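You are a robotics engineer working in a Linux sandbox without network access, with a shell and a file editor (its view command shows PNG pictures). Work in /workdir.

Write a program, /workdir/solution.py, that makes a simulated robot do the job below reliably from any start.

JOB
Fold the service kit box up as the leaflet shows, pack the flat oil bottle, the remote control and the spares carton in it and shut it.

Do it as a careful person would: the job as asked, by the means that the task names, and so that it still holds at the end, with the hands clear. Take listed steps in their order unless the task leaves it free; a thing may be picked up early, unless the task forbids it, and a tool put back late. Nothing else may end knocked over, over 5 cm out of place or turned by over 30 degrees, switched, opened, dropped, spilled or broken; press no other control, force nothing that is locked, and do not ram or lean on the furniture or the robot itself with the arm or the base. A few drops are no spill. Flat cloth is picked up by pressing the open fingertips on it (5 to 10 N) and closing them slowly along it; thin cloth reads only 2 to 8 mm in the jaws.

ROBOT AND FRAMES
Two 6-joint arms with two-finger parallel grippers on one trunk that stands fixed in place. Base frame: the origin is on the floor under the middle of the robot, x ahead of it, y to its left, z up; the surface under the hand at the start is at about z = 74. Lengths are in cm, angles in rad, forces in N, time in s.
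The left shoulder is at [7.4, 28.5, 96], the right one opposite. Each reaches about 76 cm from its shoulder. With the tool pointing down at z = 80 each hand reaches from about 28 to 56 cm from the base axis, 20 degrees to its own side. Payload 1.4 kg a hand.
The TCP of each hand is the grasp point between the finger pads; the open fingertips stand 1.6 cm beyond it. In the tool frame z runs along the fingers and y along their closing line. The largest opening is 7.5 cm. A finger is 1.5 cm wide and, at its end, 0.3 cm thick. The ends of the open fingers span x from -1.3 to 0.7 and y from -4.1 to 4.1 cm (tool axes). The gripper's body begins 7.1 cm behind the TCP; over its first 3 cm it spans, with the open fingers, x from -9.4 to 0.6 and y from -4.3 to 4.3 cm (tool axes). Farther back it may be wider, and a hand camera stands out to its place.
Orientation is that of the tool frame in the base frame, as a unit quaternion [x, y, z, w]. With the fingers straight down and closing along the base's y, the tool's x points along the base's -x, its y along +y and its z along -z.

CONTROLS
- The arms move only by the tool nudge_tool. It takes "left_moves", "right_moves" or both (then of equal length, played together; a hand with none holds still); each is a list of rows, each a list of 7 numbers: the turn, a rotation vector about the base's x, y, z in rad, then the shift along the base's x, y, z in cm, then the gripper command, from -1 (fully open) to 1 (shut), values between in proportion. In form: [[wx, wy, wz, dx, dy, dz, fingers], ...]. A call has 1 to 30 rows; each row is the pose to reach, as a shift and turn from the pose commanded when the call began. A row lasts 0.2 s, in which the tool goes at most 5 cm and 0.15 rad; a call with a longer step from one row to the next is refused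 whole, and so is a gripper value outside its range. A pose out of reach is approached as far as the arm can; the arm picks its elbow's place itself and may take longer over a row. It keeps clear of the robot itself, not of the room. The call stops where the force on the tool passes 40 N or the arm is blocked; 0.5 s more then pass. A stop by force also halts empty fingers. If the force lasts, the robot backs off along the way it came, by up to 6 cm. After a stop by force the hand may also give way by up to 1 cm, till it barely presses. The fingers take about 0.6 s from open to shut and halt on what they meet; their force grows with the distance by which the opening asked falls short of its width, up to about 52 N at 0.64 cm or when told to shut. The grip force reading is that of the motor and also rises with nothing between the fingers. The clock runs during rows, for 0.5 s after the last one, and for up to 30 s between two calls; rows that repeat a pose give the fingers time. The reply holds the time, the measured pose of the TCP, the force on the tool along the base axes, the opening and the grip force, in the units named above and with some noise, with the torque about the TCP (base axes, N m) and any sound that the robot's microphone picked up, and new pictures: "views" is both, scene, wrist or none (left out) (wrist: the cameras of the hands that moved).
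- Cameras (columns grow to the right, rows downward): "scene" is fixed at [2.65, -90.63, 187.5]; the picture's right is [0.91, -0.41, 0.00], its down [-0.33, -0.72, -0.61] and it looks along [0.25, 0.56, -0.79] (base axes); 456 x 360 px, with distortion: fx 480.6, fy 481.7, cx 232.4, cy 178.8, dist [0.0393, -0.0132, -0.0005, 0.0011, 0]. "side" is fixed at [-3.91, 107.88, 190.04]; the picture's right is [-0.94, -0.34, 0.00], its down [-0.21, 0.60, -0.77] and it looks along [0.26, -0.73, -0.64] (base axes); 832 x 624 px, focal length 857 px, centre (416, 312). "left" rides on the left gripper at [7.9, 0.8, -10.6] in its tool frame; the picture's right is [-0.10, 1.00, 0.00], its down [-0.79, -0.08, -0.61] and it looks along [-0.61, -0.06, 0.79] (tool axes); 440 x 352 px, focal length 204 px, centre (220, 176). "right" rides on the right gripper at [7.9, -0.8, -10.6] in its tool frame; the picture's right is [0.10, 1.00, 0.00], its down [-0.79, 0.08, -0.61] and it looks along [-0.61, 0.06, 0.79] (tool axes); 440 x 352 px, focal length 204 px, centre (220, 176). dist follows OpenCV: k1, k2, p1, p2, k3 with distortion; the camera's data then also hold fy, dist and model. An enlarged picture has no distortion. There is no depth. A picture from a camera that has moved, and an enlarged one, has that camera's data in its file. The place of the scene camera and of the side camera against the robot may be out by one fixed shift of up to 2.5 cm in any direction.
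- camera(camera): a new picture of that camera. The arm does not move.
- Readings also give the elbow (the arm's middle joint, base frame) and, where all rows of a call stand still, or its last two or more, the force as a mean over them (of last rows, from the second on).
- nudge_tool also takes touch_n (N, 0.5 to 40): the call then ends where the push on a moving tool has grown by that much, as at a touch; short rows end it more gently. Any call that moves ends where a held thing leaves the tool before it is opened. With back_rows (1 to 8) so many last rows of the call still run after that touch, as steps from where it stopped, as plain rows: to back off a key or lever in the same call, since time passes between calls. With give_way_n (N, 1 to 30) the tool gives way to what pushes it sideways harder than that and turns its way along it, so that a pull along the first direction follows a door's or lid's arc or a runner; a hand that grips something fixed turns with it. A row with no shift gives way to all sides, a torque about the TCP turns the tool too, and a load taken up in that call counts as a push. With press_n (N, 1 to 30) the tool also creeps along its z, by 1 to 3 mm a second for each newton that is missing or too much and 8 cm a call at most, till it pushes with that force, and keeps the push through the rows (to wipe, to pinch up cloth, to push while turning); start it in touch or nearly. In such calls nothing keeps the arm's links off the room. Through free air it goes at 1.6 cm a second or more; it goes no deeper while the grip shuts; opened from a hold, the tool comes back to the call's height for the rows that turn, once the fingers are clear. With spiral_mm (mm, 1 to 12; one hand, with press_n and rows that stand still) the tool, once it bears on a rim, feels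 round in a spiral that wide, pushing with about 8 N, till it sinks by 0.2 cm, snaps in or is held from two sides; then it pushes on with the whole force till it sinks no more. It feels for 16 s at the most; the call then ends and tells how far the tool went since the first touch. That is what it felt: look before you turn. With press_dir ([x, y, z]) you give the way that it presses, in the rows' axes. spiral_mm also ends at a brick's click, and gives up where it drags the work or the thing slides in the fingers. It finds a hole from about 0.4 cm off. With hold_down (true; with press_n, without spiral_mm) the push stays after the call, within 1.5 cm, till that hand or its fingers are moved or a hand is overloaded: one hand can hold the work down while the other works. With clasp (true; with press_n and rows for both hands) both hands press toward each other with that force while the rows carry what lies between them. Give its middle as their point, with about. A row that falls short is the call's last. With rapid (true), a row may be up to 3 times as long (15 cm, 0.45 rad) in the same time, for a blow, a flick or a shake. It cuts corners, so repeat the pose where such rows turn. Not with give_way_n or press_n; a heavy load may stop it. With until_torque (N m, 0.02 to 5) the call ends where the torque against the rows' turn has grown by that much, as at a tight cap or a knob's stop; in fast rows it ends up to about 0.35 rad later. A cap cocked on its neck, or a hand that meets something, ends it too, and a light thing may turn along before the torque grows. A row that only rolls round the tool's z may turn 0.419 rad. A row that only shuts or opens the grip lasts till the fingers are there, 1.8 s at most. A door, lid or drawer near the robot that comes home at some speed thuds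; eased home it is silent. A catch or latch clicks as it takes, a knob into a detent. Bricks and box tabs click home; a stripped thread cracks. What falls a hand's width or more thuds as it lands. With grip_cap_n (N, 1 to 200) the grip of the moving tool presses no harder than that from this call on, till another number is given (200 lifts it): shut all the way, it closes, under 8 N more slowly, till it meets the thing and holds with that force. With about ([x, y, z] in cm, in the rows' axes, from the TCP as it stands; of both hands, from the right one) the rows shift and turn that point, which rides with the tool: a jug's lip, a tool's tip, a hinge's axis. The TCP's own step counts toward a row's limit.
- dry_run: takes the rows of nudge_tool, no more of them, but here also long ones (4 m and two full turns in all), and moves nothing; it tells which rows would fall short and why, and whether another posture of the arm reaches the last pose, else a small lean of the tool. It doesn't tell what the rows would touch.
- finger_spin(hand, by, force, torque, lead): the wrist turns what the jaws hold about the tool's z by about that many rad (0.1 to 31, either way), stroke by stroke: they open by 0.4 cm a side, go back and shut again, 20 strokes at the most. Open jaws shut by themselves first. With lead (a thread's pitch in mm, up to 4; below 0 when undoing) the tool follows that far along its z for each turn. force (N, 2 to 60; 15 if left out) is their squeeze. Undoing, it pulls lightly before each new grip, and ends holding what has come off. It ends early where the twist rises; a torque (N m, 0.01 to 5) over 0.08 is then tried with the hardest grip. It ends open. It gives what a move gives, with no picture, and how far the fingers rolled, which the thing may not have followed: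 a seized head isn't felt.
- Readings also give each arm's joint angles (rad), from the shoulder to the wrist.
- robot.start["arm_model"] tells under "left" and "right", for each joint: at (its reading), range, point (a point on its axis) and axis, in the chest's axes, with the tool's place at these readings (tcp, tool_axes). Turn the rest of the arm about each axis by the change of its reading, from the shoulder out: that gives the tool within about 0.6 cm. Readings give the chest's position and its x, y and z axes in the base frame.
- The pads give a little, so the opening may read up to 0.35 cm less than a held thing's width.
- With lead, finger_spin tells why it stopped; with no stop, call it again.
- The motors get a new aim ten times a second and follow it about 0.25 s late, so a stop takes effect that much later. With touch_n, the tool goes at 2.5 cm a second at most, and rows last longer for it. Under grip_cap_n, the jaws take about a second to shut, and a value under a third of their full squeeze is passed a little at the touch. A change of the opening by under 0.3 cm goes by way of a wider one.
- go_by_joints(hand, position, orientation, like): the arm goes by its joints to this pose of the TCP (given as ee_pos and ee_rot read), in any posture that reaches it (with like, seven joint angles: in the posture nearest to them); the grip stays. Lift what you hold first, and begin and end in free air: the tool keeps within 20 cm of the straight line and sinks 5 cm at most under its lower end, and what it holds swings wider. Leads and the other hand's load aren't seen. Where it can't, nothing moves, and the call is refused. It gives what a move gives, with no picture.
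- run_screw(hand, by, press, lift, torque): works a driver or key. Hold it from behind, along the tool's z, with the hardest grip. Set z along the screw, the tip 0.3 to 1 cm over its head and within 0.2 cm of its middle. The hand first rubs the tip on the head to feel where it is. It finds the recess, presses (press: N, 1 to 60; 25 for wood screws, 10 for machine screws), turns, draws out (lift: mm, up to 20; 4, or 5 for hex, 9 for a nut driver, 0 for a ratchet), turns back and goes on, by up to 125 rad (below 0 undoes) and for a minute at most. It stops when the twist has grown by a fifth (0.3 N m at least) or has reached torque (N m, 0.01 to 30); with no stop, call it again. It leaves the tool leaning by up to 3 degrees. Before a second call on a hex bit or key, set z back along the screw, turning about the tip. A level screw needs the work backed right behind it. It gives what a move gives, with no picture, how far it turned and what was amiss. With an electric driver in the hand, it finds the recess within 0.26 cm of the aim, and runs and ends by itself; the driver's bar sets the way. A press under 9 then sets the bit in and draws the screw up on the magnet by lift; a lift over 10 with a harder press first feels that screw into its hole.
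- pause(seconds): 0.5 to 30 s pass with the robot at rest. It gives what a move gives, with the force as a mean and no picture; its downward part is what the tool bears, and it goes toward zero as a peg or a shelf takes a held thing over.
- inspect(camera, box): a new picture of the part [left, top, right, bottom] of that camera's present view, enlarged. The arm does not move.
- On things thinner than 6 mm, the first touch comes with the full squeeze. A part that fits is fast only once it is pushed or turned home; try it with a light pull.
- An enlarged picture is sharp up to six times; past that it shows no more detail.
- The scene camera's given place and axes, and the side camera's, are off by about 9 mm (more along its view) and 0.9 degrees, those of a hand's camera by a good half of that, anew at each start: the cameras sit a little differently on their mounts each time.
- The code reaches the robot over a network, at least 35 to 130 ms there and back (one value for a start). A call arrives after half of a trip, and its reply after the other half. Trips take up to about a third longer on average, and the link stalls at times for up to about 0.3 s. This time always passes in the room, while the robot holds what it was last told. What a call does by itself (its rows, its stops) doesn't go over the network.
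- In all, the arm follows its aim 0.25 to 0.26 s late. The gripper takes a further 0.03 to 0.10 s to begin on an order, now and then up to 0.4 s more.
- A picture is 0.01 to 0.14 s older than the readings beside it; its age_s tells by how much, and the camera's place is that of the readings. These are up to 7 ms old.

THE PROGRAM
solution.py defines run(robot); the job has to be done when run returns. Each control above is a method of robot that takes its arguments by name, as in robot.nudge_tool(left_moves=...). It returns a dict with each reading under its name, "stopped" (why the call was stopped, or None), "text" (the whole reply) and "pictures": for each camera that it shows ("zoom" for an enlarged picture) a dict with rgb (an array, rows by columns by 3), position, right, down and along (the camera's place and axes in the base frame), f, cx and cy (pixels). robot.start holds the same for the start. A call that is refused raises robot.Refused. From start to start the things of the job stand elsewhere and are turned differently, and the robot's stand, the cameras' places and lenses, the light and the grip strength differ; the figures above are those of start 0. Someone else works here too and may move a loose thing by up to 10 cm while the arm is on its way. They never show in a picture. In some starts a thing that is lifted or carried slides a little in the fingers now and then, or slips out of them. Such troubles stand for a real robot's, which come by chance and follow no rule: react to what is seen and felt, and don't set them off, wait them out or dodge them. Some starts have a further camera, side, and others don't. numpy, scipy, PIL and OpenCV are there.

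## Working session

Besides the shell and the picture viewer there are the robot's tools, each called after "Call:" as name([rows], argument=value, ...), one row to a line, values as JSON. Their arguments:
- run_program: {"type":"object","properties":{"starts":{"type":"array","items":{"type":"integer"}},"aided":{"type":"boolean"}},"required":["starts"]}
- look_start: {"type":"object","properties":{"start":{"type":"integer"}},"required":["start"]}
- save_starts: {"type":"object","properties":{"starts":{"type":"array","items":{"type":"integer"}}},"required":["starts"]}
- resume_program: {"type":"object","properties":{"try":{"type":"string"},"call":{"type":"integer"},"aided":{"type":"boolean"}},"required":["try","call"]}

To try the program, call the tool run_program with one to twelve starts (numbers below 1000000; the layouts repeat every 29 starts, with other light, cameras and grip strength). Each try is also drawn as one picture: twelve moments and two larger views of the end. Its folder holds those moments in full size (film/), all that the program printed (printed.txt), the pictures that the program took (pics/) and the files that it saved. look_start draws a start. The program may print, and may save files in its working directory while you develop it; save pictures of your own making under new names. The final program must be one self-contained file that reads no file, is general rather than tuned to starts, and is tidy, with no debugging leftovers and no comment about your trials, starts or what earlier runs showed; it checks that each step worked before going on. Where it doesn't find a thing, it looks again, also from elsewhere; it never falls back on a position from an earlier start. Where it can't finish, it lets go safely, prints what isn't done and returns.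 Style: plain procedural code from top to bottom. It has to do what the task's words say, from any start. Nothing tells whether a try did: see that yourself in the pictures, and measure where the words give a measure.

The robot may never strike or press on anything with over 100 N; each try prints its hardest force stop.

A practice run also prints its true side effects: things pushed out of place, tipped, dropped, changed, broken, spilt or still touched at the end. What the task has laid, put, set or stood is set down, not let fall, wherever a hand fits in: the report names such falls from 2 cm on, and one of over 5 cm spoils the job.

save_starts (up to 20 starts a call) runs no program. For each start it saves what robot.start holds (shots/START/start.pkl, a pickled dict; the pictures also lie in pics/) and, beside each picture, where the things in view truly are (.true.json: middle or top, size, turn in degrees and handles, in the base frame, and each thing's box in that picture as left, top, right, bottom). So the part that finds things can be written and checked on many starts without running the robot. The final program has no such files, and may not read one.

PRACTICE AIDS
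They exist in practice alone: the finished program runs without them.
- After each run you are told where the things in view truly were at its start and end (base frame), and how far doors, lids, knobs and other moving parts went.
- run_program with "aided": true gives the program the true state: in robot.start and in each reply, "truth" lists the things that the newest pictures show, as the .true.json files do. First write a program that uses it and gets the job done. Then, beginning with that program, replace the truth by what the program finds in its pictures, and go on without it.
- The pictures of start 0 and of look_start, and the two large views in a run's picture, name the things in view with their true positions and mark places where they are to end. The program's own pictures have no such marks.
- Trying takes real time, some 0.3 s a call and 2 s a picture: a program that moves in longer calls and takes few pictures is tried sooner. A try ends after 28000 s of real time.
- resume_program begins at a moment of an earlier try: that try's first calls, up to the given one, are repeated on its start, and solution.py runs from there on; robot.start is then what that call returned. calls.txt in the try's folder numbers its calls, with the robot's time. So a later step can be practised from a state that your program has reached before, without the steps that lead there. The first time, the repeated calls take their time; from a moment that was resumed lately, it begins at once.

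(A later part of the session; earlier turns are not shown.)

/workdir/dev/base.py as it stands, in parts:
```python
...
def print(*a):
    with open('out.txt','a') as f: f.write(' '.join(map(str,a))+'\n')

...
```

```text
truly, at the start (base frame, cm): service kit box middle [33.7, -17.7, 74.1], turned -24.0 degrees; flat oil bottle middle [41.4, -55.2, 75.0], turned 158.0 degrees; service kit box inside top [33.8, -17.6, 74.3], turned -24.0 degrees; remote control middle [54.9, -40.0, 74.8], turned 40.0 degrees; spares carton middle [40.1, 21.8, 75.0], turned -42.0 degrees; service kit box left back ear middle [26.5, -3.0, 74.1], turned to 0.0 degrees (shut 90.0, open 0.0); service kit box left lid wing middle [31.6, 6.1, 74.1], turned to 0.0 degrees (shut 90.0, open 0.0); service kit box left side middle [22.2, -12.7, 74.1], turned to 0.0 degrees (shut 90.0, open 0.0); service kit box back wall middle [38.0, -8.0, 74.1], turned to -0.0 degrees (shut 90.0, open 0.0); service kit box lid middle [42.0, 1.2, 74.1], turned to 0.0 degrees (shut 90.0, open 0.0); service kit box inner wall middle [27.3, -32.4, 74.1], turned to -0.0 degrees (shut 90.0, open 0.0); service kit box wall top middle [28.4, -29.9, 74.1], turned to -0.0 degrees (shut 90.0, open 0.0); service kit box front wall middle [29.5, -27.4, 74.1], turned to -0.0 degrees (shut 90.0, open 0.0); service kit box right front ear middle [40.9, -32.6, 74.1], turned to -0.0 degrees (shut 90.0, open 0.0); service kit box lid flap middle [45.9, 10.0, 74.1], turned to 0.0 degrees (shut 90.0, open 0.0); service kit box left front ear middle [17.9, -22.5, 74.1], turned to -0.0 degrees (shut 90.0, open 0.0)
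truly, at the end (base frame, cm): service kit box middle [36.3, -10.2, 74.2], turned -3.0 degrees; flat oil bottle middle [41.4, -55.2, 75.0], turned 158.0 degrees; service kit box inside top [36.4, -10.0, 74.3], turned -3.0 degrees; remote control middle [54.9, -40.0, 74.8], turned 40.0 degrees; spares carton middle [40.1, 25.8, 75.0], turned -72.0 degrees; red lead middle [26.0, 36.7, 74.3]; service kit box inner wall middle [35.5, -26.1, 74.7], turned to 10.1 degrees (shut 90.0, open 0.0); service kit box wall top middle [35.6, -23.5, 74.2], turned to 2.1 degrees (shut 90.0, open 0.0); brown lead middle [35.0, 46.2, 74.3]; red plug middle [28.4, 47.3, 74.6], turned 0.0 degrees; service kit box front wall middle [35.8, -20.8, 74.2], turned to 0.1 degrees (shut 90.0, open 0.0); service kit box left front ear middle [23.2, -20.2, 74.2], turned to 0.2 degrees (shut 90.0, open 0.0); red plug middle [23.6, 47.3, 74.6], turned 0.0 degrees; service kit box lid flap middle [38.0, 20.0, 74.2], turned to 0.6 degrees (shut 90.0, open 0.0); service kit box right front ear middle [48.3, -21.6, 74.2], turned to 0.2 degrees (shut 90.0, open 0.0); brown plug middle [32.6, 56.8, 74.6], turned 0.0 degrees
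truly, parts that move: service kit box left back ear turns from 90 (shut) to 0 (open) degrees: 0 at the start, 0 to 0.3 on the way, 0.3 at the end; service kit box left lid wing turns from 90 (shut) to 0 (open) degrees: 0 at the start, 0 to 50.6 on the way, 24.4 at the end; service kit box left side turns from 90 (shut) to 0 (open) degrees: 0 at the start, 0 to 1.4 on the way, 1.2 at the end; service kit box back wall turns from 90 (shut) to 0 (open) degrees: -0 at the start, -0.1 to 0.1 on the way, -0 at the end; service kit box lid turns from 90 (shut) to 0 (open) degrees: 0 at the start, -0.1 to 0.1 on the way, 0 at the end; service kit box inner wall turns from 90 (shut) to 0 (open) degrees: -0 at the start, -0 to 28.3 on the way, 10.1 at the end; service kit box wall top turns from 90 (shut) to 0 (open) degrees: -0 at the start, -0 to 15.3 on the way, 2.1 at the end; service kit box front wall turns from 90 (shut) to 0 (open) degrees: -0 at the start, -0.2 to 0.2 on the way, 0.1 at the end

start 21: the program ran to its end; ended at 268 s after 120 calls; force stops 0; side effects: none; picture: runs/060_start21/film.png
truly, at the start (base frame, cm): service kit box middle [51.2, -11.6, 74.1], turned 32.0 degrees; flat oil bottle middle [44.4, -39.0, 75.0], turned -172.0 degrees; service kit box inside top [51.1, -11.5, 74.3], turned 32.0 degrees; remote control middle [69.2, -38.4, 74.8], turned -81.0 degrees; spares carton middle [49.0, 27.9, 75.0], turned 100.0 degrees; service kit box left lid wing middle [30.3, 0.0, 74.1], turned to 0.0 degrees (shut 90.0, open 0.0); service kit box lid flap middle [35.1, 14.0, 74.1], turned to 0.0 degrees (shut 90.0, open 0.0); service kit box lid middle [40.2, 5.9, 74.1], turned to -0.0 degrees (shut 90.0, open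 0.0); service kit box left back ear middle [35.0, -9.3, 74.1], turned to 0.0 degrees (shut 90.0, open 0.0); service kit box back wall middle [45.6, -2.6, 74.1], turned to -0.0 degrees (shut 90.0, open 0.0); service kit box right lid wing middle [49.9, 12.3, 74.1], turned to 0.0 degrees (shut 90.0, open 0.0); service kit box left side middle [40.5, -18.3, 74.1], turned to 0.0 degrees (shut 90.0, open 0.0); service kit box right back ear middle [56.2, 4.0, 74.1], turned to 0.0 degrees (shut 90.0, open 0.0); service kit box right side middle [61.8, -4.9, 74.1], turned to 0.0 degrees (shut 90.0, open 0.0); service kit box left front ear middle [46.2, -27.4, 74.1], turned to -0.0 degrees (shut 90.0, open 0.0); red lead middle [41.0, 41.7, 74.3]
truly, at the end (base frame, cm): service kit box middle [45.7, -8.6, 74.2], turned 3.0 degrees; flat oil bottle middle [44.4, -39.0, 75.0], turned -172.0 degrees; service kit box inside top [45.7, -8.4, 74.3], turned 3.0 degrees; remote control middle [69.2, -38.4, 74.8], turned -81.0 degrees; spares carton middle [49.0, 27.9, 75.0], turned 100.0 degrees; red lead middle [41.0, 41.7, 74.3]; service kit box left front ear middle [33.8, -20.0, 74.7], turned to 0.1 degrees (shut 90.0, open 0.0); red plug middle [38.6, 52.3, 74.6], turned 0.0 degrees; service kit box inner wall middle [46.6, -24.5, 74.7], turned to 1.0 degrees (shut 90.0, open 0.0); service kit box lid flap middle [44.0, 21.4, 75.0], turned to 24.7 degrees (shut 90.0, open 0.0); service kit box wall top middle [46.4, -21.9, 74.2], turned to 9.0 degrees (shut 90.0, open 0.0); red plug middle [43.4, 52.3, 74.6], turned 0.0 degrees; service kit box front wall middle [46.3, -19.2, 74.1], turned to 0.0 degrees (shut 90.0, open 0.0); service kit box left lid wing middle [33.2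, 11.7, 75.0], turned to 29.1 degrees (shut 90.0, open 0.0); brown lead middle [50.0, 51.2, 74.3]; service kit box left side middle [33.2, -9.3, 74.7], turned to 13.0 degrees (shut 90.0, open 0.0)
truly, parts that move: service kit box left lid wing turns from 90 (shut) to 0 (open) degrees: 0 at the start, -0.3 to 57.7 on the way, 29.1 at the end; service kit box lid flap turns from 90 (shut) to 0 (open) degrees: 0 at the start, 0 to 51.2 on the way, 24.7 at the end; service kit box lid turns from 90 (shut) to 0 (open) degrees: -0 at the start, -0.1 to -0 on the way, 0 at the end; service kit box left back ear turns from 90 (shut) to 0 (open) degrees: 0 at the start, 0 to 0.2 on the way, 0.2 at the end; service kit box back wall turns from 90 (shut) to 0 (open) degrees: -0 at the start, -0.1 to 0.1 on the way, -0 at the end; service kit box right lid wing turns from 90 (shut) to 0 (open) degrees: 0 at the start, 0 to 0.6 on the way, 0.2 at the end; service kit box left side turns from 90 (shut) to 0 (open) degrees: 0 at the start, 0 to 33.1 on the way, 13 at the end; service kit box right back ear turns from 90 (shut) to 0 (open) degrees: 0 at the start, 0 to 0.4 on the way, 0.3 at the end

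start 0: the program ran to its end; ended at 234 s after 107 calls; force stops 0; side effects: none; picture: runs/060_start0/film.png
truly, at the start (base frame, cm): service kit box middle [48.9, -0.1, 74.1], turned -176.0 degrees; flat oil bottle middle [38.3, -40.5, 75.0], turned 87.0 degrees; service kit box inside top [48.9, -0.2, 74.3], turned -176.0 degrees; remote control middle [55.2, -41.3, 74.8], turned 37.0 degrees; spares carton middle [33.4, 19.7, 75.0], turned 76.0 degrees; service kit box right side middle [36.4, -0.9, 74.1], turned to 0.0 degrees (shut 90.0, open 0.0); service kit box right front ear middle [35.7, 9.9, 74.1], turned to -0.0 degrees (shut 90.0, open 0.0); service kit box right back ear middle [37.1, -11.4, 74.1], turned to 0.0 degrees (shut 90.0, open 0.0); service kit box front wall middle [48.2, 10.5, 74.1], turned to -0.0 degrees (shut 90.0, open 0.0); service kit box wall top middle [48.1, 13.2, 74.1], turned to -0.0 degrees (shut 90.0, open 0.0); service kit box inner wall middle [47.9, 15.9, 74.1], turned to 0.0 degrees (shut 90.0, open 0.0); service kit box back wall middle [49.6, -10.6, 74.1], turned to -0.0 degrees (shut 90.0, open 0.0); service kit box right lid wing middle [38.7, -21.7, 74.1], turned to 0.0 degrees (shut 90.0, open 0.0); service kit box lid middle [50.2, -20.6, 74.1], turned to 0.0 degrees (shut 90.0, open 0.0); iron flywheel middle [45.5, -89.5, 75.2], turned -65.0 degrees; service kit box left side middle [61.5, 0.7, 74.1], turned to 0.0 degrees (shut 90.0, open 0.0)
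truly, at the end (base frame, cm): service kit box middle [37.7, 9.4, 74.2], turned -179.0 degrees; flat oil bottle middle [38.3, -40.5, 75.0], turned 87.0 degrees; service kit box inside top [37.7, 9.2, 74.3], turned -179.0 degrees; remote control middle [55.2, -41.3, 74.8], turned 37.0 degrees; spares carton middle [24.1, 25.3, 75.0], turned 91.0 degrees; red lead middle [31.0, 41.7, 74.3]; service kit box inner wall middle [37.3, 25.3, 74.6], turned to 0.6 degrees (shut 90.0, open 0.0); service kit box lid flap middle [38.3, -20.8, 74.7], turned to 16.1 degrees (shut 90.0, open 0.0); red plug middle [28.6, 52.3, 74.6], turned 0.0 degrees; red plug middle [33.4, 52.3, 74.6], turned 0.0 degrees; service kit box wall top middle [37.4, 22.7, 74.2], turned to 8.7 degrees (shut 90.0, open 0.0); service kit box right front ear middle [25.1, 19.9, 75.0], turned to 0.3 degrees (shut 90.0, open 0.0); brown lead middle [40.0, 51.2, 74.3]; service kit box front wall middle [37.4, 19.9, 74.2], turned to 0.0 degrees (shut 90.0, open 0.0); service kit box right lid wing middle [26.5, -11.8, 74.2], turned to 0.5 degrees (shut 90.0, open 0.0); service kit box lid middle [38.1, -11.3, 74.1], turned to 0.2 degrees (shut 90.0, open 0.0)
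truly, parts that move: service kit box right side turns from 90 (shut) to 0 (open) degrees: 0 at the start, 0 to 46.4 on the way, 21.4 at the end; service kit box right front ear turns from 90 (shut) to 0 (open) degrees: -0 at the start, -0 to 0.7 on the way, 0.3 at the end; service kit box right back ear turns from 90 (shut) to 0 (open) degrees: 0 at the start, 0 to 0.1 on the way, 0.1 at the end; service kit box front wall turns from 90 (shut) to 0 (open) degrees: -0 at the start, -0.2 to 0.2 on the way, 0 at the end; service kit box wall top turns from 90 (shut) to 0 (open) degrees: -0 at the start, -0 to 26.2 on the way, 8.7 at the end; service kit box inner wall turns from 90 (shut) to 0 (open) degrees: 0 at the start, 0 to 14.2 on the way, 0.6 at the end; service kit box back wall turns from 90 (shut) to 0 (open) degrees: -0 at the start, -0.3 to 0.1 on the way, -0.2 at the end; service kit box right lid wing turns from 90 (shut) to 0 (open) degrees: 0 at the start, 0 to 0.5 on the way, 0.5 at the end

start 5: the program ran to its end; ended at 220 s after 100 calls; force stops 0; side effects: none; picture: runs/060_start5/film.png
truly, at the start (base frame, cm): service kit box middle [44.8, -10.8, 74.1], turned -5.0 degrees; flat oil bottle middle [35.2, -37.0, 75.0], turned 23.0 degrees; service kit box inside top [44.8, -10.6, 74.3], turned -5.0 degrees; remote control middle [65.1, -43.8, 74.8], turned -157.0 degrees; spares carton middle [34.3, 33.0, 75.0], turned 34.0 degrees; service kit box left front ear middle [31.3, -20.3, 74.1], turned to -0.0 degrees (shut 90.0, open 0.0); service kit box left back ear middle [33.3, 0.9, 74.1], turned to 0.0 degrees (shut 90.0, open 0.0); service kit box left lid wing middle [35.3, 11.1, 74.1], turned to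 0.0 degrees (shut 90.0, open 0.0); service kit box inner wall middle [43.3, -26.7, 74.1], turned to -0.0 degrees (shut 90.0, open 0.0); service kit box wall top middle [43.5, -24.1, 74.1], turned to -0.0 degrees (shut 90.0, open 0.0); service kit box front wall middle [43.8, -21.3, 74.1], turned to -0.0 degrees (shut 90.0, open 0.0); service kit box left side middle [32.3, -9.6, 74.1], turned to 0.0 degrees (shut 90.0, open 0.0); service kit box back wall middle [45.8, -0.3, 74.1], turned to -0.0 degrees (shut 90.0, open 0.0); service kit box lid middle [46.7, 9.7, 74.1], turned to 0.0 degrees (shut 90.0, open 0.0); service kit box lid flap middle [47.6, 19.3, 74.1], turned to 0.0 degrees (shut 90.0, open 0.0); service kit box right front ear middle [56.3, -22.7, 74.1], turned to -0.0 degrees (shut 90.0, open 0.0)
truly, at the end (base frame, cm): service kit box middle [38.6, -9.3, 74.2], turned -1.0 degrees; flat oil bottle middle [35.2, -37.0, 75.0], turned 23.0 degrees; service kit box inside top [38.6, -9.1, 74.3], turned -1.0 degrees; remote control middle [65.1, -43.8, 74.8], turned -157.0 degrees; spares carton middle [34.3, 33.0, 75.0], turned 34.0 degrees; service kit box inner wall middle [38.4, -25.3, 74.7], turned to 1.8 degrees (shut 90.0, open 0.0); red lead middle [36.0, 46.7, 74.3]; service kit box wall top middle [38.4, -22.6, 74.2], turned to 8.4 degrees (shut 90.0, open 0.0); service kit box left front ear middle [26.0, -19.9, 74.8], turned to 0.0 degrees (shut 90.0, open 0.0); service kit box front wall middle [38.4, -19.9, 74.2], turned to 0.1 degrees (shut 90.0, open 0.0); service kit box lid flap middle [38.9, 20.8, 74.9], turned to 22.6 degrees (shut 90.0, open 0.0); red plug middle [33.6, 57.3, 74.6], turned 0.0 degrees; red plug middle [38.4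, 57.3, 74.6], turned 0.0 degrees; service kit box left lid wing middle [27.4, 11.7, 75.0], turned to 26.5 degrees (shut 90.0, open 0.0); service kit box right front ear middle [51.0, -20.2, 74.2], turned to 0.0 degrees (shut 90.0, open 0.0); brown lead middle [45.0, 56.2, 74.3]
truly, parts that move: service kit box left front ear turns from 90 (shut) to 0 (open) degrees: -0 at the start, -0 to 0.1 on the way, 0 at the end; service kit box left back ear turns from 90 (shut) to 0 (open) degrees: 0 at the start, 0 to 0.1 on the way, 0 at the end; service kit box left lid wing turns from 90 (shut) to 0 (open) degrees: 0 at the start, -2.1 to 53.9 on the way, 26.5 at the end; service kit box inner wall turns from 90 (shut) to 0 (open) degrees: -0 at the start, -0 to 15.8 on the way, 1.8 at the end; service kit box wall top turns from 90 (shut) to 0 (open) degrees: -0 at the start, -0 to 25.6 on the way, 8.4 at the end; service kit box front wall turns from 90 (shut) to 0 (open) degrees: -0 at the start, -0.2 to 0.1 on the way, 0.1 at the end; service kit box left side turns from 90 (shut) to 0 (open) degrees: 0 at the start, 0 to 16.7 on the way, 16.7 at the end; service kit box back wall turns from 90 (shut) to 0 (open) degrees: -0 at the start, -0.4 to 0.1 on the way, -0.1 at the end

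start 26: the program ran to its end; ended at 287 s after 136 calls; force stops 0; side effects: none; picture: runs/060_start26/film.png
truly, at the start (base frame, cm): service kit box middle [52.7, 5.4, 74.1], turned 33.0 degrees; flat oil bottle middle [48.0, -24.1, 75.0], turned 152.0 degrees; service kit box inside top [52.6, 5.6, 74.3], turned 33.0 degrees; remote control middle [60.8, -22.4, 74.8], turned 107.0 degrees; spares carton middle [71.5, 45.0, 75.0], turned 120.0 degrees; service kit box left lid wing middle [31.7, 16.7, 74.1], turned to 0.0 degrees (shut 90.0, open 0.0); service kit box lid middle [41.5, 22.7, 74.1], turned to -0.0 degrees (shut 90.0, open 0.0); service kit box lid flap middle [36.3, 30.8, 74.1], turned to 0.0 degrees (shut 90.0, open 0.0); service kit box left back ear middle [36.5, 7.4, 74.1], turned to 0.0 degrees (shut 90.0, open 0.0); service kit box back wall middle [47.0, 14.3, 74.1], turned to -0.0 degrees (shut 90.0, open 0.0); service kit box right lid wing middle [51.0, 29.3, 74.1], turned to 0.0 degrees (shut 90.0, open 0.0); service kit box left side middle [42.2, -1.4, 74.1], turned to 0.0 degrees (shut 90.0, open 0.0); service kit box right back ear middle [57.5, 21.1, 74.1], turned to 0.0 degrees (shut 90.0, open 0.0); iron flywheel middle [55.5, -74.5, 75.2], turned -65.0 degrees; service kit box right side middle [63.3, 12.3, 74.1], turned to 0.0 degrees (shut 90.0, open 0.0); service kit box left front ear middle [48.1, -10.4, 74.1], turned to -0.0 degrees (shut 90.0, open 0.0)
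truly, at the end (base frame, cm): service kit box middle [44.5, -5.8, 74.2], turned 1.0 degrees; flat oil bottle middle [47.9, -30.0, 75.0], turned 172.0 degrees; service kit box inside top [44.5, -5.6, 74.3], turned 1.0 degrees; remote control middle [60.8, -22.4, 74.8], turned 107.0 degrees; spares carton middle [71.5, 45.0, 75.0], turned 120.0 degrees; service kit box left front ear middle [32.3, -16.8, 74.8], turned to 0.7 degrees (shut 90.0, open 0.0); service kit box lid flap middle [43.8, 24.3, 75.0], turned to 25.6 degrees (shut 90.0, open 0.0); service kit box inner wall middle [44.9, -21.7, 74.6], turned to -0.5 degrees (shut 90.0, open 0.0); service kit box wall top middle [44.8, -19.1, 74.2], turned to 8.4 degrees (shut 90.0, open 0.0); service kit box left lid wing middle [32.7, 14.9, 75.0], turned to 27.0 degrees (shut 90.0, open 0.0); red lead middle [41.0, 56.7, 74.3]; service kit box front wall middle [44.7, -16.3, 74.2], turned to 0.0 degrees (shut 90.0, open 0.0); service kit box lid middle [44.0, 14.9, 74.1], turned to 0.0 degrees (shut 90.0, open 0.0); service kit box left side middle [32.0, -6.0, 74.8], turned to 15.0 degrees (shut 90.0, open 0.0); red plug middle [38.6, 67.3, 74.6], turned 0.0 degrees; service kit box right front ear middle [57.3, -16.2, 74.2], turned to 0.3 degrees (shut 90.0, open 0.0)
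truly, parts that move: service kit box left lid wing turns from 90 (shut) to 0 (open) degrees: 0 at the start, 0 to 54.8 on the way, 27 at the end; service kit box lid turns from 90 (shut) to 0 (open) degrees: -0 at the start, -0.1 to 0.1 on the way, 0 at the end; service kit box lid flap turns from 90 (shut) to 0 (open) degrees: 0 at the start, 0 to 52.8 on the way, 25.6 at the end; service kit box left back ear turns from 90 (shut) to 0 (open) degrees: 0 at the start, 0 to 0.4 on the way, 0.4 at the end; service kit box back wall turns from 90 (shut) to 0 (open) degrees: -0 at the start, -0.1 to 0.1 on the way, -0 at the end; service kit box right lid wing turns from 90 (shut) to 0 (open) degrees: 0 at the start, 0 to 1.1 on the way, 1.1 at the end; service kit box left side turns from 90 (shut) to 0 (open) degrees: 0 at the start, -7 to 35.6 on the way, 15 at the end; service kit box right back ear turns from 90 (shut) to 0 (open) degrees: 0 at the start, 0 to 0.4 on the way, 0.3 at the end

start 7: the program ran to its end; ended at 224 s after 99 calls; force stops 0; side effects: none; picture: runs/060_start7/film.png
truly, at the start (base frame, cm): service kit box middle [41.3, -7.9, 74.1], turned -10.0 degrees; flat oil bottle middle [42.3, -39.9, 75.0], turned 101.0 degrees; service kit box inside top [41.3, -7.7, 74.3], turned -10.0 degrees; remote control middle [30.0, -34.9, 74.8], turned -107.0 degrees; spares carton middle [30.3, 27.5, 75.0], turned -177.0 degrees; service kit box left back ear middle [30.9, 4.7, 74.1], turned to 0.0 degrees (shut 90.0, open 0.0); service kit box inner wall middle [38.4, -23.6, 74.1], turned to -0.0 degrees (shut 90.0, open 0.0); service kit box wall top middle [38.9, -21.0, 74.1], turned to -0.0 degrees (shut 90.0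, open 0.0); service kit box front wall middle [39.4, -18.3, 74.1], turned to -0.0 degrees (shut 90.0, open 0.0); service kit box left side middle [28.9, -5.6, 74.1], turned to 0.0 degrees (shut 90.0, open 0.0); service kit box left front ear middle [27.0, -16.2, 74.1], turned to -0.0 degrees (shut 90.0, open 0.0); service kit box left lid wing middle [33.7, 14.8, 74.1], turned to 0.0 degrees (shut 90.0, open 0.0); service kit box back wall middle [43.2, 2.5, 74.1], turned to -0.0 degrees (shut 90.0, open 0.0); service kit box right front ear middle [51.7, -20.7, 74.1], turned to -0.0 degrees (shut 90.0, open 0.0); service kit box lid middle [45.0, 12.4, 74.1], turned to 0.0 degrees (shut 90.0, open 0.0); service kit box right side middle [53.7, -10.1, 74.1], turned to 0.0 degrees (shut 90.0, open 0.0)
truly, at the end (base frame, cm): service kit box middle [38.2, -9.1, 74.2], turned -6.0 degrees; flat oil bottle middle [42.3, -39.9, 75.0], turned 101.0 degrees; service kit box inside top [38.2, -8.9, 74.3], turned -6.0 degrees; remote control middle [30.0, -34.9, 74.8], turned -107.0 degrees; spares carton middle [30.3, 27.5, 75.0], turned -177.0 degrees; red lead middle [31.0, 46.7, 74.3]; service kit box inner wall middle [36.7, -24.9, 74.7], turned to 1.1 degrees (shut 90.0, open 0.0); service kit box wall top middle [36.9, -22.3, 74.2], turned to 9.0 degrees (shut 90.0, open 0.0); service kit box lid flap middle [41.1, 21.0, 74.3], turned to 5.3 degrees (shut 90.0, open 0.0); service kit box left front ear middle [24.8, -18.6, 75.0], turned to 0.0 degrees (shut 90.0, open 0.0); service kit box front wall middle [37.2, -19.6, 74.2], turned to 0.2 degrees (shut 90.0, open 0.0); red plug middle [33.4, 57.3, 74.6], turned 0.0 degrees; service kit box left lid wing middle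 [28.8, 12.9, 74.5], turned to 11.8 degrees (shut 90.0, open 0.0); red plug middle [28.6, 57.3, 74.6], turned 0.0 degrees; brown lead middle [40.0, 56.2, 74.3]; service kit box right front ear middle [49.6, -20.9, 74.5], turned to -0.0 degrees (shut 90.0, open 0.0)
truly, parts that move: service kit box left back ear turns from 90 (shut) to 0 (open) degrees: 0 at the start, 0 to 0.2 on the way, 0.2 at the end; service kit box inner wall turns from 90 (shut) to 0 (open) degrees: -0 at the start, -0 to 15.1 on the way, 1.1 at the end; service kit box wall top turns from 90 (shut) to 0 (open) degrees: -0 at the start, -0 to 26.7 on the way, 9 at the end; service kit box front wall turns from 90 (shut) to 0 (open) degrees: -0 at the start, -0.2 to 0.2 on the way, 0.2 at the end; service kit box left side turns from 90 (shut) to 0 (open) degrees: 0 at the start, 0 to 45.9 on the way, 20.1 at the end; service kit box left front ear turns from 90 (shut) to 0 (open) degrees: -0 at the start, -0 to -0 on the way, 0 at the end; service kit box left lid wing turns from 90 (shut) to 0 (open) degrees: 0 at the start, 0 to 11.8 on the way, 11.8 at the end; service kit box back wall turns from 90 (shut) to 0 (open) degrees: -0 at the start, -0.1 to 0.1 on the way, -0.1 at the end
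```

```bash
cd /workdir; cat tmp/brk.py; cat dev/out.sh; sh dev/out.sh 060_start9 170
```

```text
import glob,re,sys
for d in sorted(glob.glob('runs/%s*'%sys.argv[1])):
    L=open(d+'/out.txt').read().split('\n')
    for i,l in enumerate(L):
        if ' break ' in l:
            n=l.split()[2]; key='top' if n=='inner' else n
            out=[]
            for t in [t for t in L[i+1:i+9] if ' miss ' in t][:6]:
                m=re.search(r'miss (\S+) tilt (\S+) w (\S+) (\S+) f \S+ F (\S+)',t); a=re.search(re.escape(key)+r'=(-?\d+)',t.split('F ')[-1])
                out.append((m,a.group(1) if a else '.'))
            if len(out)<6: continue
            print(d[9:],' '.join(l.split()[2:]).replace('np.float64','')[:34].ljust(34),'z',out[0][0].group(1).split(',')[2],'m',out[1][0].group(1),'t',out[1][0].group(2),'|',' '.join('%s/%s:%s'%(m.group(3),m.group(4)[:-1],a) for m,a in out[1:5]),'->',out[5][1])
cat /workdir/runs/$1*/out.txt | sed -E -e 's/np.float64//g' -e 's/([0-9]\.[0-9]{2})[0-9]{6,}(e-[0-9]+)?/\1/g' -e 's/-0\.0\b/0/g' -e 's/ +/ /g' | cut -c1-${2:-170}
[13] agree (165, 99, 130, 147, 119, 152, 103, 108, 125, 139)
[13] layout 9 gauge [ 0.2 -0.01 -0. ] [73.76]
[13] place [38. -7. -0.]
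[13] slide left (0, 21, 0, -0.25)
[13] slide right (0, -2, 0, 0.25)
[17] L -1.8,21.0,0.3 miss 0.1,0.1,0.2 tilt -4,-13 w 0.0 40N f -4,0,-8 F 6,0,7 box [40.1, -7.4, 74.1] -6.0 t0
[17] R -0.7,-2.0,0.3 miss -0.3,0,0.2 tilt -9,12 w 0.0 40N f -4,0,-8 F 4,1,7 
[18] L -3.5,21.0,0.3 miss 0.3,0.1,0.1 tilt -4,-14 w 0.0 39N f -4,-0,-8 F 5,-0,7 box [39.3, -7.3, 74.1] -5.0 t0
[18] R -1.5,-1.9,0.3 miss -0.5,-0.1,0.1 tilt -10,11 w 0.0 39N f -4,0,-8 F 5,1,8 
[19] L -5.0,20.9,0.3 miss 0.3,0.1,0.2 tilt -4,-13 w 0.0 39N f -4,-0,-8 F 4,1,8 box [38.6, -7.2, 74.1] -3.0 t0
[19] R -2.3,-1.9,0.3 miss -0.4,-0.1,0.1 tilt -10,11 w 0.0 39N f -3,0,-8 F 4,-0,7 
[20] L -5.8,21.0,0.3 miss 0.1,0.1,0.2 tilt -4,-13 w 0.0 40N f -5,-0,-8 F 6,-0,8 box [38.0, -7.1, 74.1] -3.0 t0
[20] R -3.1,-1.9,0.3 miss -0.1,0,0.2 tilt -9,11 w 0.0 38N f -3,0,-8 F 4,1,8 
[22] SEEN t=65 [38.2 -7.1 -0.05] 
[22] break side+ right (-2.5, 0, -1) 20 21 (1, 2.3)
[28] R 9.1,-2.5,0.3 miss 0.4,0.3,0.3 tilt -2,1 w 7.36 0N f -1,0,-20 F -1,-0,22 
[31] R 8.6,-2.5,0.3 miss 0.4,0.4,0.1 tilt -2,0 w 5.56 0N f -1,0,-20 F 2,1,19 
[32] R 8.3,-2.5,0.3 miss 0.7,0.5,0.0 tilt 22,1 w 5.48 0N f -1,0,-20 F 3,1,17 
[35] R 8.3,-2.5,7.3 miss 0.1,-0.2,0 tilt 10,0 w 7.5 0N f 0,0,0 F -0,-0,-0 
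[36] SEEN t=93 [38.2 -7.1 -0.05] 
[36] break inner right (0, 0, -1) 23 30 (0, 2.3)
[42] R 0.0,-12.4,0.3 miss 0.1,-0.2,0.1 tilt 1,2 w 7.46 0N f 0,2,-23 F 0,1,28 
[43] R 0,-12.6,0.2 miss 0.1,-0.3,0.1 tilt 0,2 w 6.44 13N f 0,2,-23 F -1,-1,25 box [38.0, -7.4, 74.2] -3.0 t0
[44] R 0,-11.6,0.3 miss -0.2,-0.2,-0.1 tilt -1,-30 w 5.68 7N f 0,2,-23 F -0,-4,20 top=27 inner=14
[47] R 0,-11.6,7.3 miss -0.1,-0.2,0.1 tilt -0,-10 w 7.5 0N f 0,0,0 F -1,1,-1 top=9 inner=0 box [38.0, -7.2, 74.2] -3.0 t0
[48] SEEN t=118 [38.2 -7.2 -0.05] top=9
[48] break flap left (0, 0, 1) 23 30 (1, 2.8)
[53] L 0.0,26.3,0.3 miss 0.6,0.1,0.1 tilt 1,-1 w 7.36 0N f 0,-2,-23 F 1,-1,28 
[56] L 0.0,25.8,0.3 miss 0.7,0.7,0.1 tilt 1,-1 w 5.82 19N f 0,-2,-23 F -1,3,26 flap=1 box [38.0, -7.0, 74.2] -3.0 t0
[57] L 0.0,25.5,0.3 miss 0.5,0.7,0 tilt 1,32 w 5.08 0N f 0,-2,-23 F -1,4,23 flap=17
[60] L 0.0,25.5,7.3 miss -0.1,0.3,-0.1 tilt -0,10 w 7.5 0N f 0,0,0 F 0,0,-1 box [38.0, -7.3, 74.2] -2.0 t0
[61] SEEN t=143 [38.2 -7.3 -0.04] top=9 flap=17
[61] break wing+ left (21, 0.05, 1) 20 21 (0, 2.8)
[67] L 7.8,21.0,0.3 miss 0.4,-0.4,0.3 tilt -2,3 w 7.44 0N f -1,-0,-20 F -5,1,22 
[68] L 8.1,21.0,0.2 miss 0.3,-0.5,0.2 tilt -2,2 w 6.1 14N f -1,-0,-20 F 2,-1,19 box [38.1, -7.3, 74.2] -3.0 t0
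[69] L 7.1,21.0,0.3 miss 0.2,-0.5,0.1 tilt 22,2 w 5.42 0N f -1,-0,-20 F 0,0,20 wing+=1
[72] L 7.0,21.0,7.3 miss 0,0.0,-0.4 tilt 10,3 w 7.5 0N f 0,0,0 F -0,1,-0 
[73] SEEN t=170 [38.3 -7.3 -0.05] top=9 flap=17
[73] break side- right (0, 0, 1) 23 30 (1, 2.3)
[78] R -9.1,0.0,0.3 miss 0.1,0.6,0.3 tilt 2,2 w 7.44 0N f 2,-0,-23 F 4,0,28 
[79] STOP stopped in row 4 (right hand): the force on the tool passed its limit at 40 N (the readings are from after the
[82] R -8.6,0.0,0.3 miss -0.7,0.4,0.3 tilt 1,0 w 5.88 0N f 2,-0,-23 F -5,0,29 side-=1 box [37.9, -7.3, 74.1] -3.0 t0
[83] R -8.3,0.0,0.3 miss -0.7,0.1,0 tilt -32,0 w 5.32 0N f 2,-0,-23 F -2,-0,24 
[86] R -8.3,0.0,7.3 miss -0.2,0.0,-0.3 tilt -11,0 w 7.5 0N f 0,0,0 F -1,0,-1 
[89] SEEN t=203 [38.1 -7.3 -0.05] top=9 flap=17
[89] break wing- left (21, 0, -1) 23 30 (0, 2.3)
[95] L -7.8,21.0,0.3 miss -0.2,-0.1,0.2 tilt 2,-0 w 7.44 0N f 2,-0,-23 F 3,1,29 
[96] L -8.1,21.0,0.3 miss -0.1,0,0.2 tilt 2,1 w 6.3 12N f 2,-0,-23 F -4,-1,29 box [37.8, -7.3, 74.2] -3.0 t0
[97] L -7.0,21.0,0.3 miss -0.3,0.1,0 tilt -31,0 w 5.32 7N f 2,-0,-23 F -3,-1,22 wing-=52
[100] L -7.1,21.0,7.3 miss 0.0,0.1,-0.2 tilt -10,0 w 7.48 0N f 0,0,0 F -0,1,-1 wing-=25
[101] SEEN t=228 [38. -7.3 -0.05] top=9 flap=17 wing-=25
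[101] END 228.2
```

```bash
cd /workdir; cat > tmp/brk.py <<'E'
import glob,re,sys
rows=[]
for d in sorted(glob.glob('runs/%s*'%sys.argv[1])):
    L=open(d+'/out.txt').read().split('\n')
    for i,l in enumerate(L):
        if ' break ' in l:
            n=l.split()[2]; key='top' if n=='inner' else n
            out=[]; stop=''
            for t in L[i+1:]:
                if 'SEEN' in t or 'TROUBLE' in t: break
                if 'STOP' in t: stop='STOP'
                if ' miss ' not in t: continue
                m=re.search(r'miss (\S+) tilt (\S+) w (\S+) (\S+) f \S+ F (\S+)',t); a=re.search(re.escape(key)+r'=(-?\d+)',t.split('F ')[-1])
                out.append((m,a.group(1) if a else '.'))
            if len(out)<4: print(d,l,'short'); continue
            l=l.replace('np.float64','')
            var=re.search(r'\((\d), ([\d.]+)\)$',l).groups()
            p=l.split()
            rows.append((n,var,'%s %-6s %s %-22s v%s/%s z%s m %s t %s F%s | %s -> %s %s'%(d[14:].ljust(2),n,p[3][0],re.sub(r'(\.\d\d)\d+(e-\d+)?',r'\1',''.join(p[4:-2])),*var,out[0][0].group(1).split(',')[2],out[1][0].group(1),out[1][0].group(2),out[1][0].group(5),' '.join('%s/%s:%s'%(m.group(3),m.group(4)[:-1],a) for m,a in out[1:3]),out[3][1],stop)))
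for r in sorted(rows,key=lambda r:(r[0],r[1])): print(r[2])
E
python3 tmp/brk.py 060
```

```text
21 flap   l (0,-0.0,1)2330         v0/2.3 z0.1 m -0.0,0.3,-0.0 t -0,-2 F-1,1,25 | 6.37/14:. 5.31/7:51 -> 25 
22 flap   r (0,-0.0,-1)2330        v0/2.3 z-0.1 m -0.2,0.4,-0.1 t -1,-2 F-0,2,25 | 6.67/13:1 5.26/7:51 -> 25 STOP
7  flap   l (0,-0.0,1)2330         v0/2.3 z-0.1 m 0.1,0.2,-0.1 t 0,-2 F-1,2,23 | 6.54/14:. 5.08/0:5 -> . 
13 flap   l (0,-0.0,1)2330         v0/2.8 z0.0 m 0.6,0.3,-0.0 t 1,-2 F1,2,24 | 6.5/16:. 5.25/6:51 -> 25 
4  flap   l (0,-0.0,1)2330         v0/2.8 z0.1 m 0.5,0.3,0.1 t 1,-2 F-1,2,25 | 6.44/16:. 5.22/6:51 -> 25 
5  flap   l (0,-0.0,1)2330         v0/2.8 z0.2 m 0.6,0.3,0.0 t 1,-1 F-2,3,24 | 6.54/18:. 5.2/5:48 -> 23 
11 flap   l (0,-0.0,1)2330         v1/2.3 z0.0 m -1.1,2.0,0.5 t -2,5 F-1,-3,36 | 5.04/0:. 4.88/0:. -> . STOP
19 flap   r (0,-0.0,-1)2330        v1/2.3 z0.0 m -0.3,0.7,-0.0 t -1,-1 F1,3,25 | 5.59/12:2 5.02/0:19 -> . 
26 flap   l (0,-0.0,1)2330         v1/2.3 z0.5 m 0.7,0.6,0.4 t 2,-2 F-3,3,27 | 6.2/12:. 5.28/9:53 -> 26 
0  flap   r (0,-0.0,-1)2330        v1/2.8 z0.1 m -0.2,0.6,0.0 t -0,-2 F2,3,25 | 5.62/15:1 5.17/0:16 -> . 
24 flap   l (0,-0.0,1)2330         v1/2.8 z0.1 m 0.1,0.6,-0.0 t 0,-2 F-2,3,24 | 6.16/16:. 5.26/5:51 -> 24 
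9  flap   l (0,-0.0,1)2330         v1/2.8 z0.1 m 0.7,0.7,0.1 t 1,-1 F-1,3,26 | 5.82/19:1 5.08/0:17 -> . 
0  inner  l (0,-0.0,1)2330         v0/2.3 z0.2 m -0.2,-0.4,0.2 t -0,2 F2,-2,28 | 6.57/8:. 5.59/6:26 -> 9 
24 inner  r (0,-0.0,-1)2330        v0/2.3 z0.2 m -0.0,-0.2,0.1 t -0,2 F-2,-2,27 | 6.53/10:1 5.95/8:27 -> 10 
9  inner  r (0,-0.0,-1)2330        v0/2.3 z0.1 m 0.1,-0.3,0.1 t 0,2 F-1,-1,25 | 6.44/13:. 5.68/7:27 -> 9 
11 inner  r (0,-0.0,-1)2330        v0/2.8 z0.3 m 0.5,-0.3,0.3 t 1,2 F-1,-2,29 | 6.28/16:1 5.52/8:15 -> 2 
19 inner  l (0,-0.0,1)2330         v0/2.8 z-0.0 m -0.2,-0.5,-0.0 t -1,1 F1,-1,25 | 6.46/14:1 5.55/7:25 -> 8 
26 inner  r (0,-0.0,-1)2330        v0/2.8 z0.0 m -0.1,-0.4,-0.0 t -0,1 F-1,-1,25 | 6.64/14:. 5.8/5:28 -> 8 
21 inner  r (0,-0.0,-1)2330        v1/2.3 z0.1 m 0.2,-0.4,0.0 t 1,2 F2,-2,23 | 6.24/15:1 5.6/7:26 -> 9 
22 inner  l (0,-0.0,1)2330         v1/2.3 z0.1 m -0.2,-0.7,-0.1 t -0,2 F1,-3,25 | 6.5/11:1 6.04/8:29 -> 11 
7  inner  r (0,-0.0,-1)2330        v1/2.3 z0.3 m 0.1,-0.7,0.2 t -0,1 F-2,-4,27 | 5.96/10:1 5.56/7:27 -> 9 
13 inner  r (0,-0.0,-1)2330        v1/2.8 z0.1 m 0.5,-0.7,0.0 t 1,2 F0,-3,26 | 6.47/13:. 5.57/9:26 -> 8 
4  inner  r (0,-0.0,-1)2330        v1/2.8 z-0.2 m -0.1,-0.5,-0.1 t -0,2 F-1,-2,28 | 5.87/13:1 5.62/5:25 -> 8 
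5  inner  r (0,-0.0,-1)2330        v1/2.8 z0.0 m 0.5,-0.8,-0.0 t 1,2 F-0,-4,23 | 6.19/12:1 5.61/6:26 -> 8 
13 side+  r (-5,-0.0,-1)2021       v0/2.3 z0.3 m 0.3,0.1,0.2 t -2,0 F3,0,20 | 6.0/8:. 5.77/5:31 -> 12 
4  side+  r (-5,0.05,-1)2021       v0/2.3 z0.2 m 0.2,0.3,0.1 t -2,3 F1,0,19 | 5.9/10:. 5.62/0:. -> . 
5  side+  r (-2.5,-0.05,-1)2021    v0/2.3 z0.3 m 0.3,0.5,0.2 t -2,-1 F3,1,20 | 6.01/11:. 5.53/0:. -> . 
21 side+  r (0,-0.0,1)1721         v0/2.8 z0.3 m 0.3,0.0,0.1 t -2,-0 F3,1,16 | 5.98/9:1 5.57/0:8 -> . 
22 side+  l (0,-0.0,-1)2330        v0/2.8 z0.3 m 0.0,-0.0,0.2 t -4,-1 F5,0,26 | 6.17/16:. 5.68/10:44 -> 21 
7  side+  r (-2.5,-0.0,-1)2021     v0/2.8 z0.6 m 0.0,0.1,0.4 t -2,-0 F2,1,22 | 6.44/15:. 5.6/0:10 -> . 
0  side+  l (0,-0.0,-1)2330        v1/2.3 z0.2 m -0.1,0.1,0.1 t -4,0 F5,-2,25 | 6.31/9:2 5.7/8:46 -> 22 
24 side+  r (-5,-0.0,-1)2021       v1/2.3 z0.6 m 1.1,0.2,0.8 t -0,1 F-1,-1,22 | 5.68/0:. 5.6/0:. -> . 
9  side+  r (-2.5,-0.0,-1)2021     v1/2.3 z0.3 m 0.4,0.4,0.1 t -2,0 F2,1,19 | 5.56/0:. 5.48/0:. -> . 
11 side+  r (0,-0.05,-1)2321       v1/2.8 z0.5 m 0.7,0.2,0.4 t -1,-3 F2,0,25 | 5.68/0:. 5.6/0:. -> . 
19 side+  l (0,-0.0,-1)2330        v1/2.8 z0.3 m 0.4,-0.0,0.3 t -3,-0 F3,-1,15 | 5.59/9:4 5.28/0:12 -> . 
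26 side+  r (0,-0.0,1)1721         v1/2.8 z0.1 m 0.4,-0.0,-0.1 t -2,-1 F3,0,16 | 5.56/0:1 5.56/0:. -> . STOP
13 side-  r (-2.5,-0.0,1)2330      v0/2.3 z0.3 m -0.0,0.1,0.3 t 3,-1 F-5,1,26 | 6.38/14:. 5.86/8:46 -> 21 
4  side-  r (-2.5,-0.0,1)2330      v0/2.3 z0.2 m -0.0,0.0,0.1 t 3,-1 F-5,1,26 | 6.52/11:1 5.94/8:47 -> 22 
5  side-  r (0,-0.0,1)2330         v0/2.3 z0.3 m -0.0,0.1,0.3 t 3,-1 F-4,1,27 | 6.19/14:. 5.38/0:17 -> . 
21 side-  r (0,-0.0,1)2321         v0/2.8 z0.1 m -0.0,0.3,0.2 t 3,-0 F-3,1,24 | 6.37/13:. 6.11/8:33 -> 13 
22 side-  l (0,-0.0,1)2021         v0/2.8 z0.2 m -0.2,0.3,0.1 t 2,-0 F-2,1,20 | 6.14/16:. 5.83/9:31 -> 12 
7  side-  r (0,-0.0,1)2330         v0/2.8 z0.5 m 0.3,0.6,0.4 t 4,1 F-5,-0,25 | 6.84/16:. 5.66/8:46 -> 20 
0  side-  l (-2.5,-0.0,1)2021      v1/2.3 z0.4 m -0.5,0.3,0.2 t 2,0 F-1,1,21 | 5.66/0:. 5.59/0:. -> . 
24 side-  r (0,-0.0,1)2330         v1/2.3 z0.3 m -0.0,-0.0,0.2 t 3,-1 F-5,-1,26 | 6.38/12:2 5.89/7:47 -> 22 
9  side-  r (0,-0.0,1)2330         v1/2.3 z0.3 m -0.7,0.4,0.3 t 1,0 F-5,0,29 | 5.88/0:1 5.32/0:. -> . STOP
11 side-  r (0,-0.0,1)2330         v1/2.8 z0.5 m -0.6,-0.1,0.4 t 2,-0 F-5,0,17 | 5.4/0:1 5.28/0:. -> . 
19 side-  l (-2.5,-0.0,1)2021      v1/2.8 z0.3 m -0.2,0.1,0.1 t 2,-0 F-2,1,20 | 5.7/0:1 5.59/0:. -> . 
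26 side-  r (0,-0.0,1)2321         v1/2.8 z0.2 m 0.1,0.2,0.2 t 4,-0 F-5,0,24 | 6.64/10:1 6.32/10:36 -> 15 
11 wing+  l (21,-0.0,1)2021        v0/2.3 z0.0 m 0.3,-0.2,-0.2 t -2,-0 F2,-1,19 | 5.6/4:. 5.48/0:. -> . 
19 wing+  r (21,-0.0,1)2330        v0/2.3 z0.2 m -0.1,-0.2,0.1 t -4,0 F5,0,24 | 6.42/14:1 5.36/7:53 -> 26 
26 wing+  l (21,0.05,1)2021        v0/2.3 z0.7 m 0.2,-0.2,0.5 t -2,3 F2,0,21 | 6.72/9:. 5.44/0:1 -> . 
0  wing+  r (21,-0.0,1)2330        v0/2.8 z0.2 m 0.2,-0.2,0.1 t -3,0 F10,-0,26 | 7.18/16:. 5.02/0:. -> . 
24 wing+  l (25,-0.0,1)1721        v0/2.8 z0.3 m 0.1,-0.1,0.1 t -2,0 F1,-0,17 | 5.71/2:. 5.42/0:. -> . 
9  wing+  l (21,0.05,1)2021        v0/2.8 z0.3 m 0.3,-0.5,0.2 t -2,2 F2,-1,19 | 6.1/14:. 5.42/0:1 -> . 
13 wing+  l (23,-0.0,1)2021        v1/2.3 z0.1 m 0.4,-0.4,-0.0 t -2,-0 F3,-1,20 | 5.42/0:. 5.34/0:. -> . 
4  wing+  l (23,0.05,1)2021        v1/2.3 z0.3 m 0.8,-0.4,0.1 t -2,2 F3,-1,20 | 5.54/4:1 5.4/0:. -> . 
5  wing+  l (23,0.05,1)2021        v1/2.3 z0.3 m 0.5,-0.4,0.2 t -2,2 F2,-0,21 | 5.5/0:. 5.42/0:. -> . 
21 wing+  l (23,-0.0,1)2021        v1/2.8 z0.2 m 0.4,-0.2,0.1 t -2,-0 F3,-1,19 | 5.47/0:. 5.38/0:. -> . 
22 wing+  r (21,-0.0,1)2330        v1/2.8 z0.1 m 0.7,-0.1,-0.0 t -2,0 F3,-1,28 | 5.42/11:2 5.09/0:8 -> . STOP
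7  wing+  l (21,0.05,1)2021        v1/2.8 z0.1 m 0.5,-0.5,-0.0 t -2,2 F3,-0,19 | 5.42/0:1 5.36/0:. -> . 
0  wing-  r (23,-0.0,-1)2021       v0/2.3 z0.3 m -0.2,-0.1,0.1 t 2,0 F-3,-1,20 | 6.04/7:. 5.47/0:6 -> . 
24 wing-  l (23,-0.0,-1)2330       v0/2.3 z0.1 m 0.1,-0.1,0.0 t 3,1 F-4,-1,24 | 6.05/13:. 5.34/4:52 -> 25 
9  wing-  l (21,-0.0,-1)2330       v0/2.3 z0.2 m -0.1,-0.0,0.2 t 2,1 F-4,-1,29 | 6.3/12:. 5.32/7:52 -> 25 
11 wing-  l (23,-0.0,-1)2330       v0/2.8 z0.3 m -0.4,-0.1,0.2 t 2,1 F-4,-1,17 | 6.68/16:1 5.28/5:51 -> 24 
19 wing-  r (23,-0.05,-1)2321      v0/2.8 z0.1 m -0.3,-0.5,0.1 t 2,1 F-2,0,23 | 5.85/12:. 5.4/0:11 -> . 
26 wing-  l (25,-0.0,-1)2330       v0/2.8 z0.3 m 0.2,-0.0,0.2 t 4,0 F-6,0,26 | 6.28/13:. 5.44/9:55 -> 27 
21 wing-  l (23,-0.0,-1)2330       v1/2.3 z0.1 m 0.1,0.0,0.1 t 4,1 F-4,-0,24 | 6.34/10:3 5.38/7:58 -> 29 
22 wing-  r (23,-0.0,-1)2021       v1/2.3 z0.1 m -0.6,-0.2,-0.1 t 2,-0 F-3,-1,20 | 5.55/0:. 5.47/0:. -> . 
7  wing-  l (21,-0.0,-1)2330       v1/2.3 z0.2 m -0.4,-0.2,0.2 t 2,-0 F-3,-1,26 | 5.68/11:2 5.12/0:12 -> . 
13 wing-  l (21,-0.0,-1)2330       v1/2.8 z0.1 m -0.2,-0.4,0.1 t 4,-0 F-7,-1,24 | 7.16/12:. 5.05/0:1 -> . 
4  wing-  l (23,-0.0,-1)2330       v1/2.8 z0.1 m 0.1,0.1,0.1 t 3,1 F-4,-0,25 | 6.16/16:2 5.36/3:54 -> 26 
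5  wing-  l (21,-0.0,-1)2330       v1/2.8 z0.2 m 0.1,0.0,0.1 t 3,0 F-4,2,25 | 6.43/15:. 5.4/7:54 -> 26 
```

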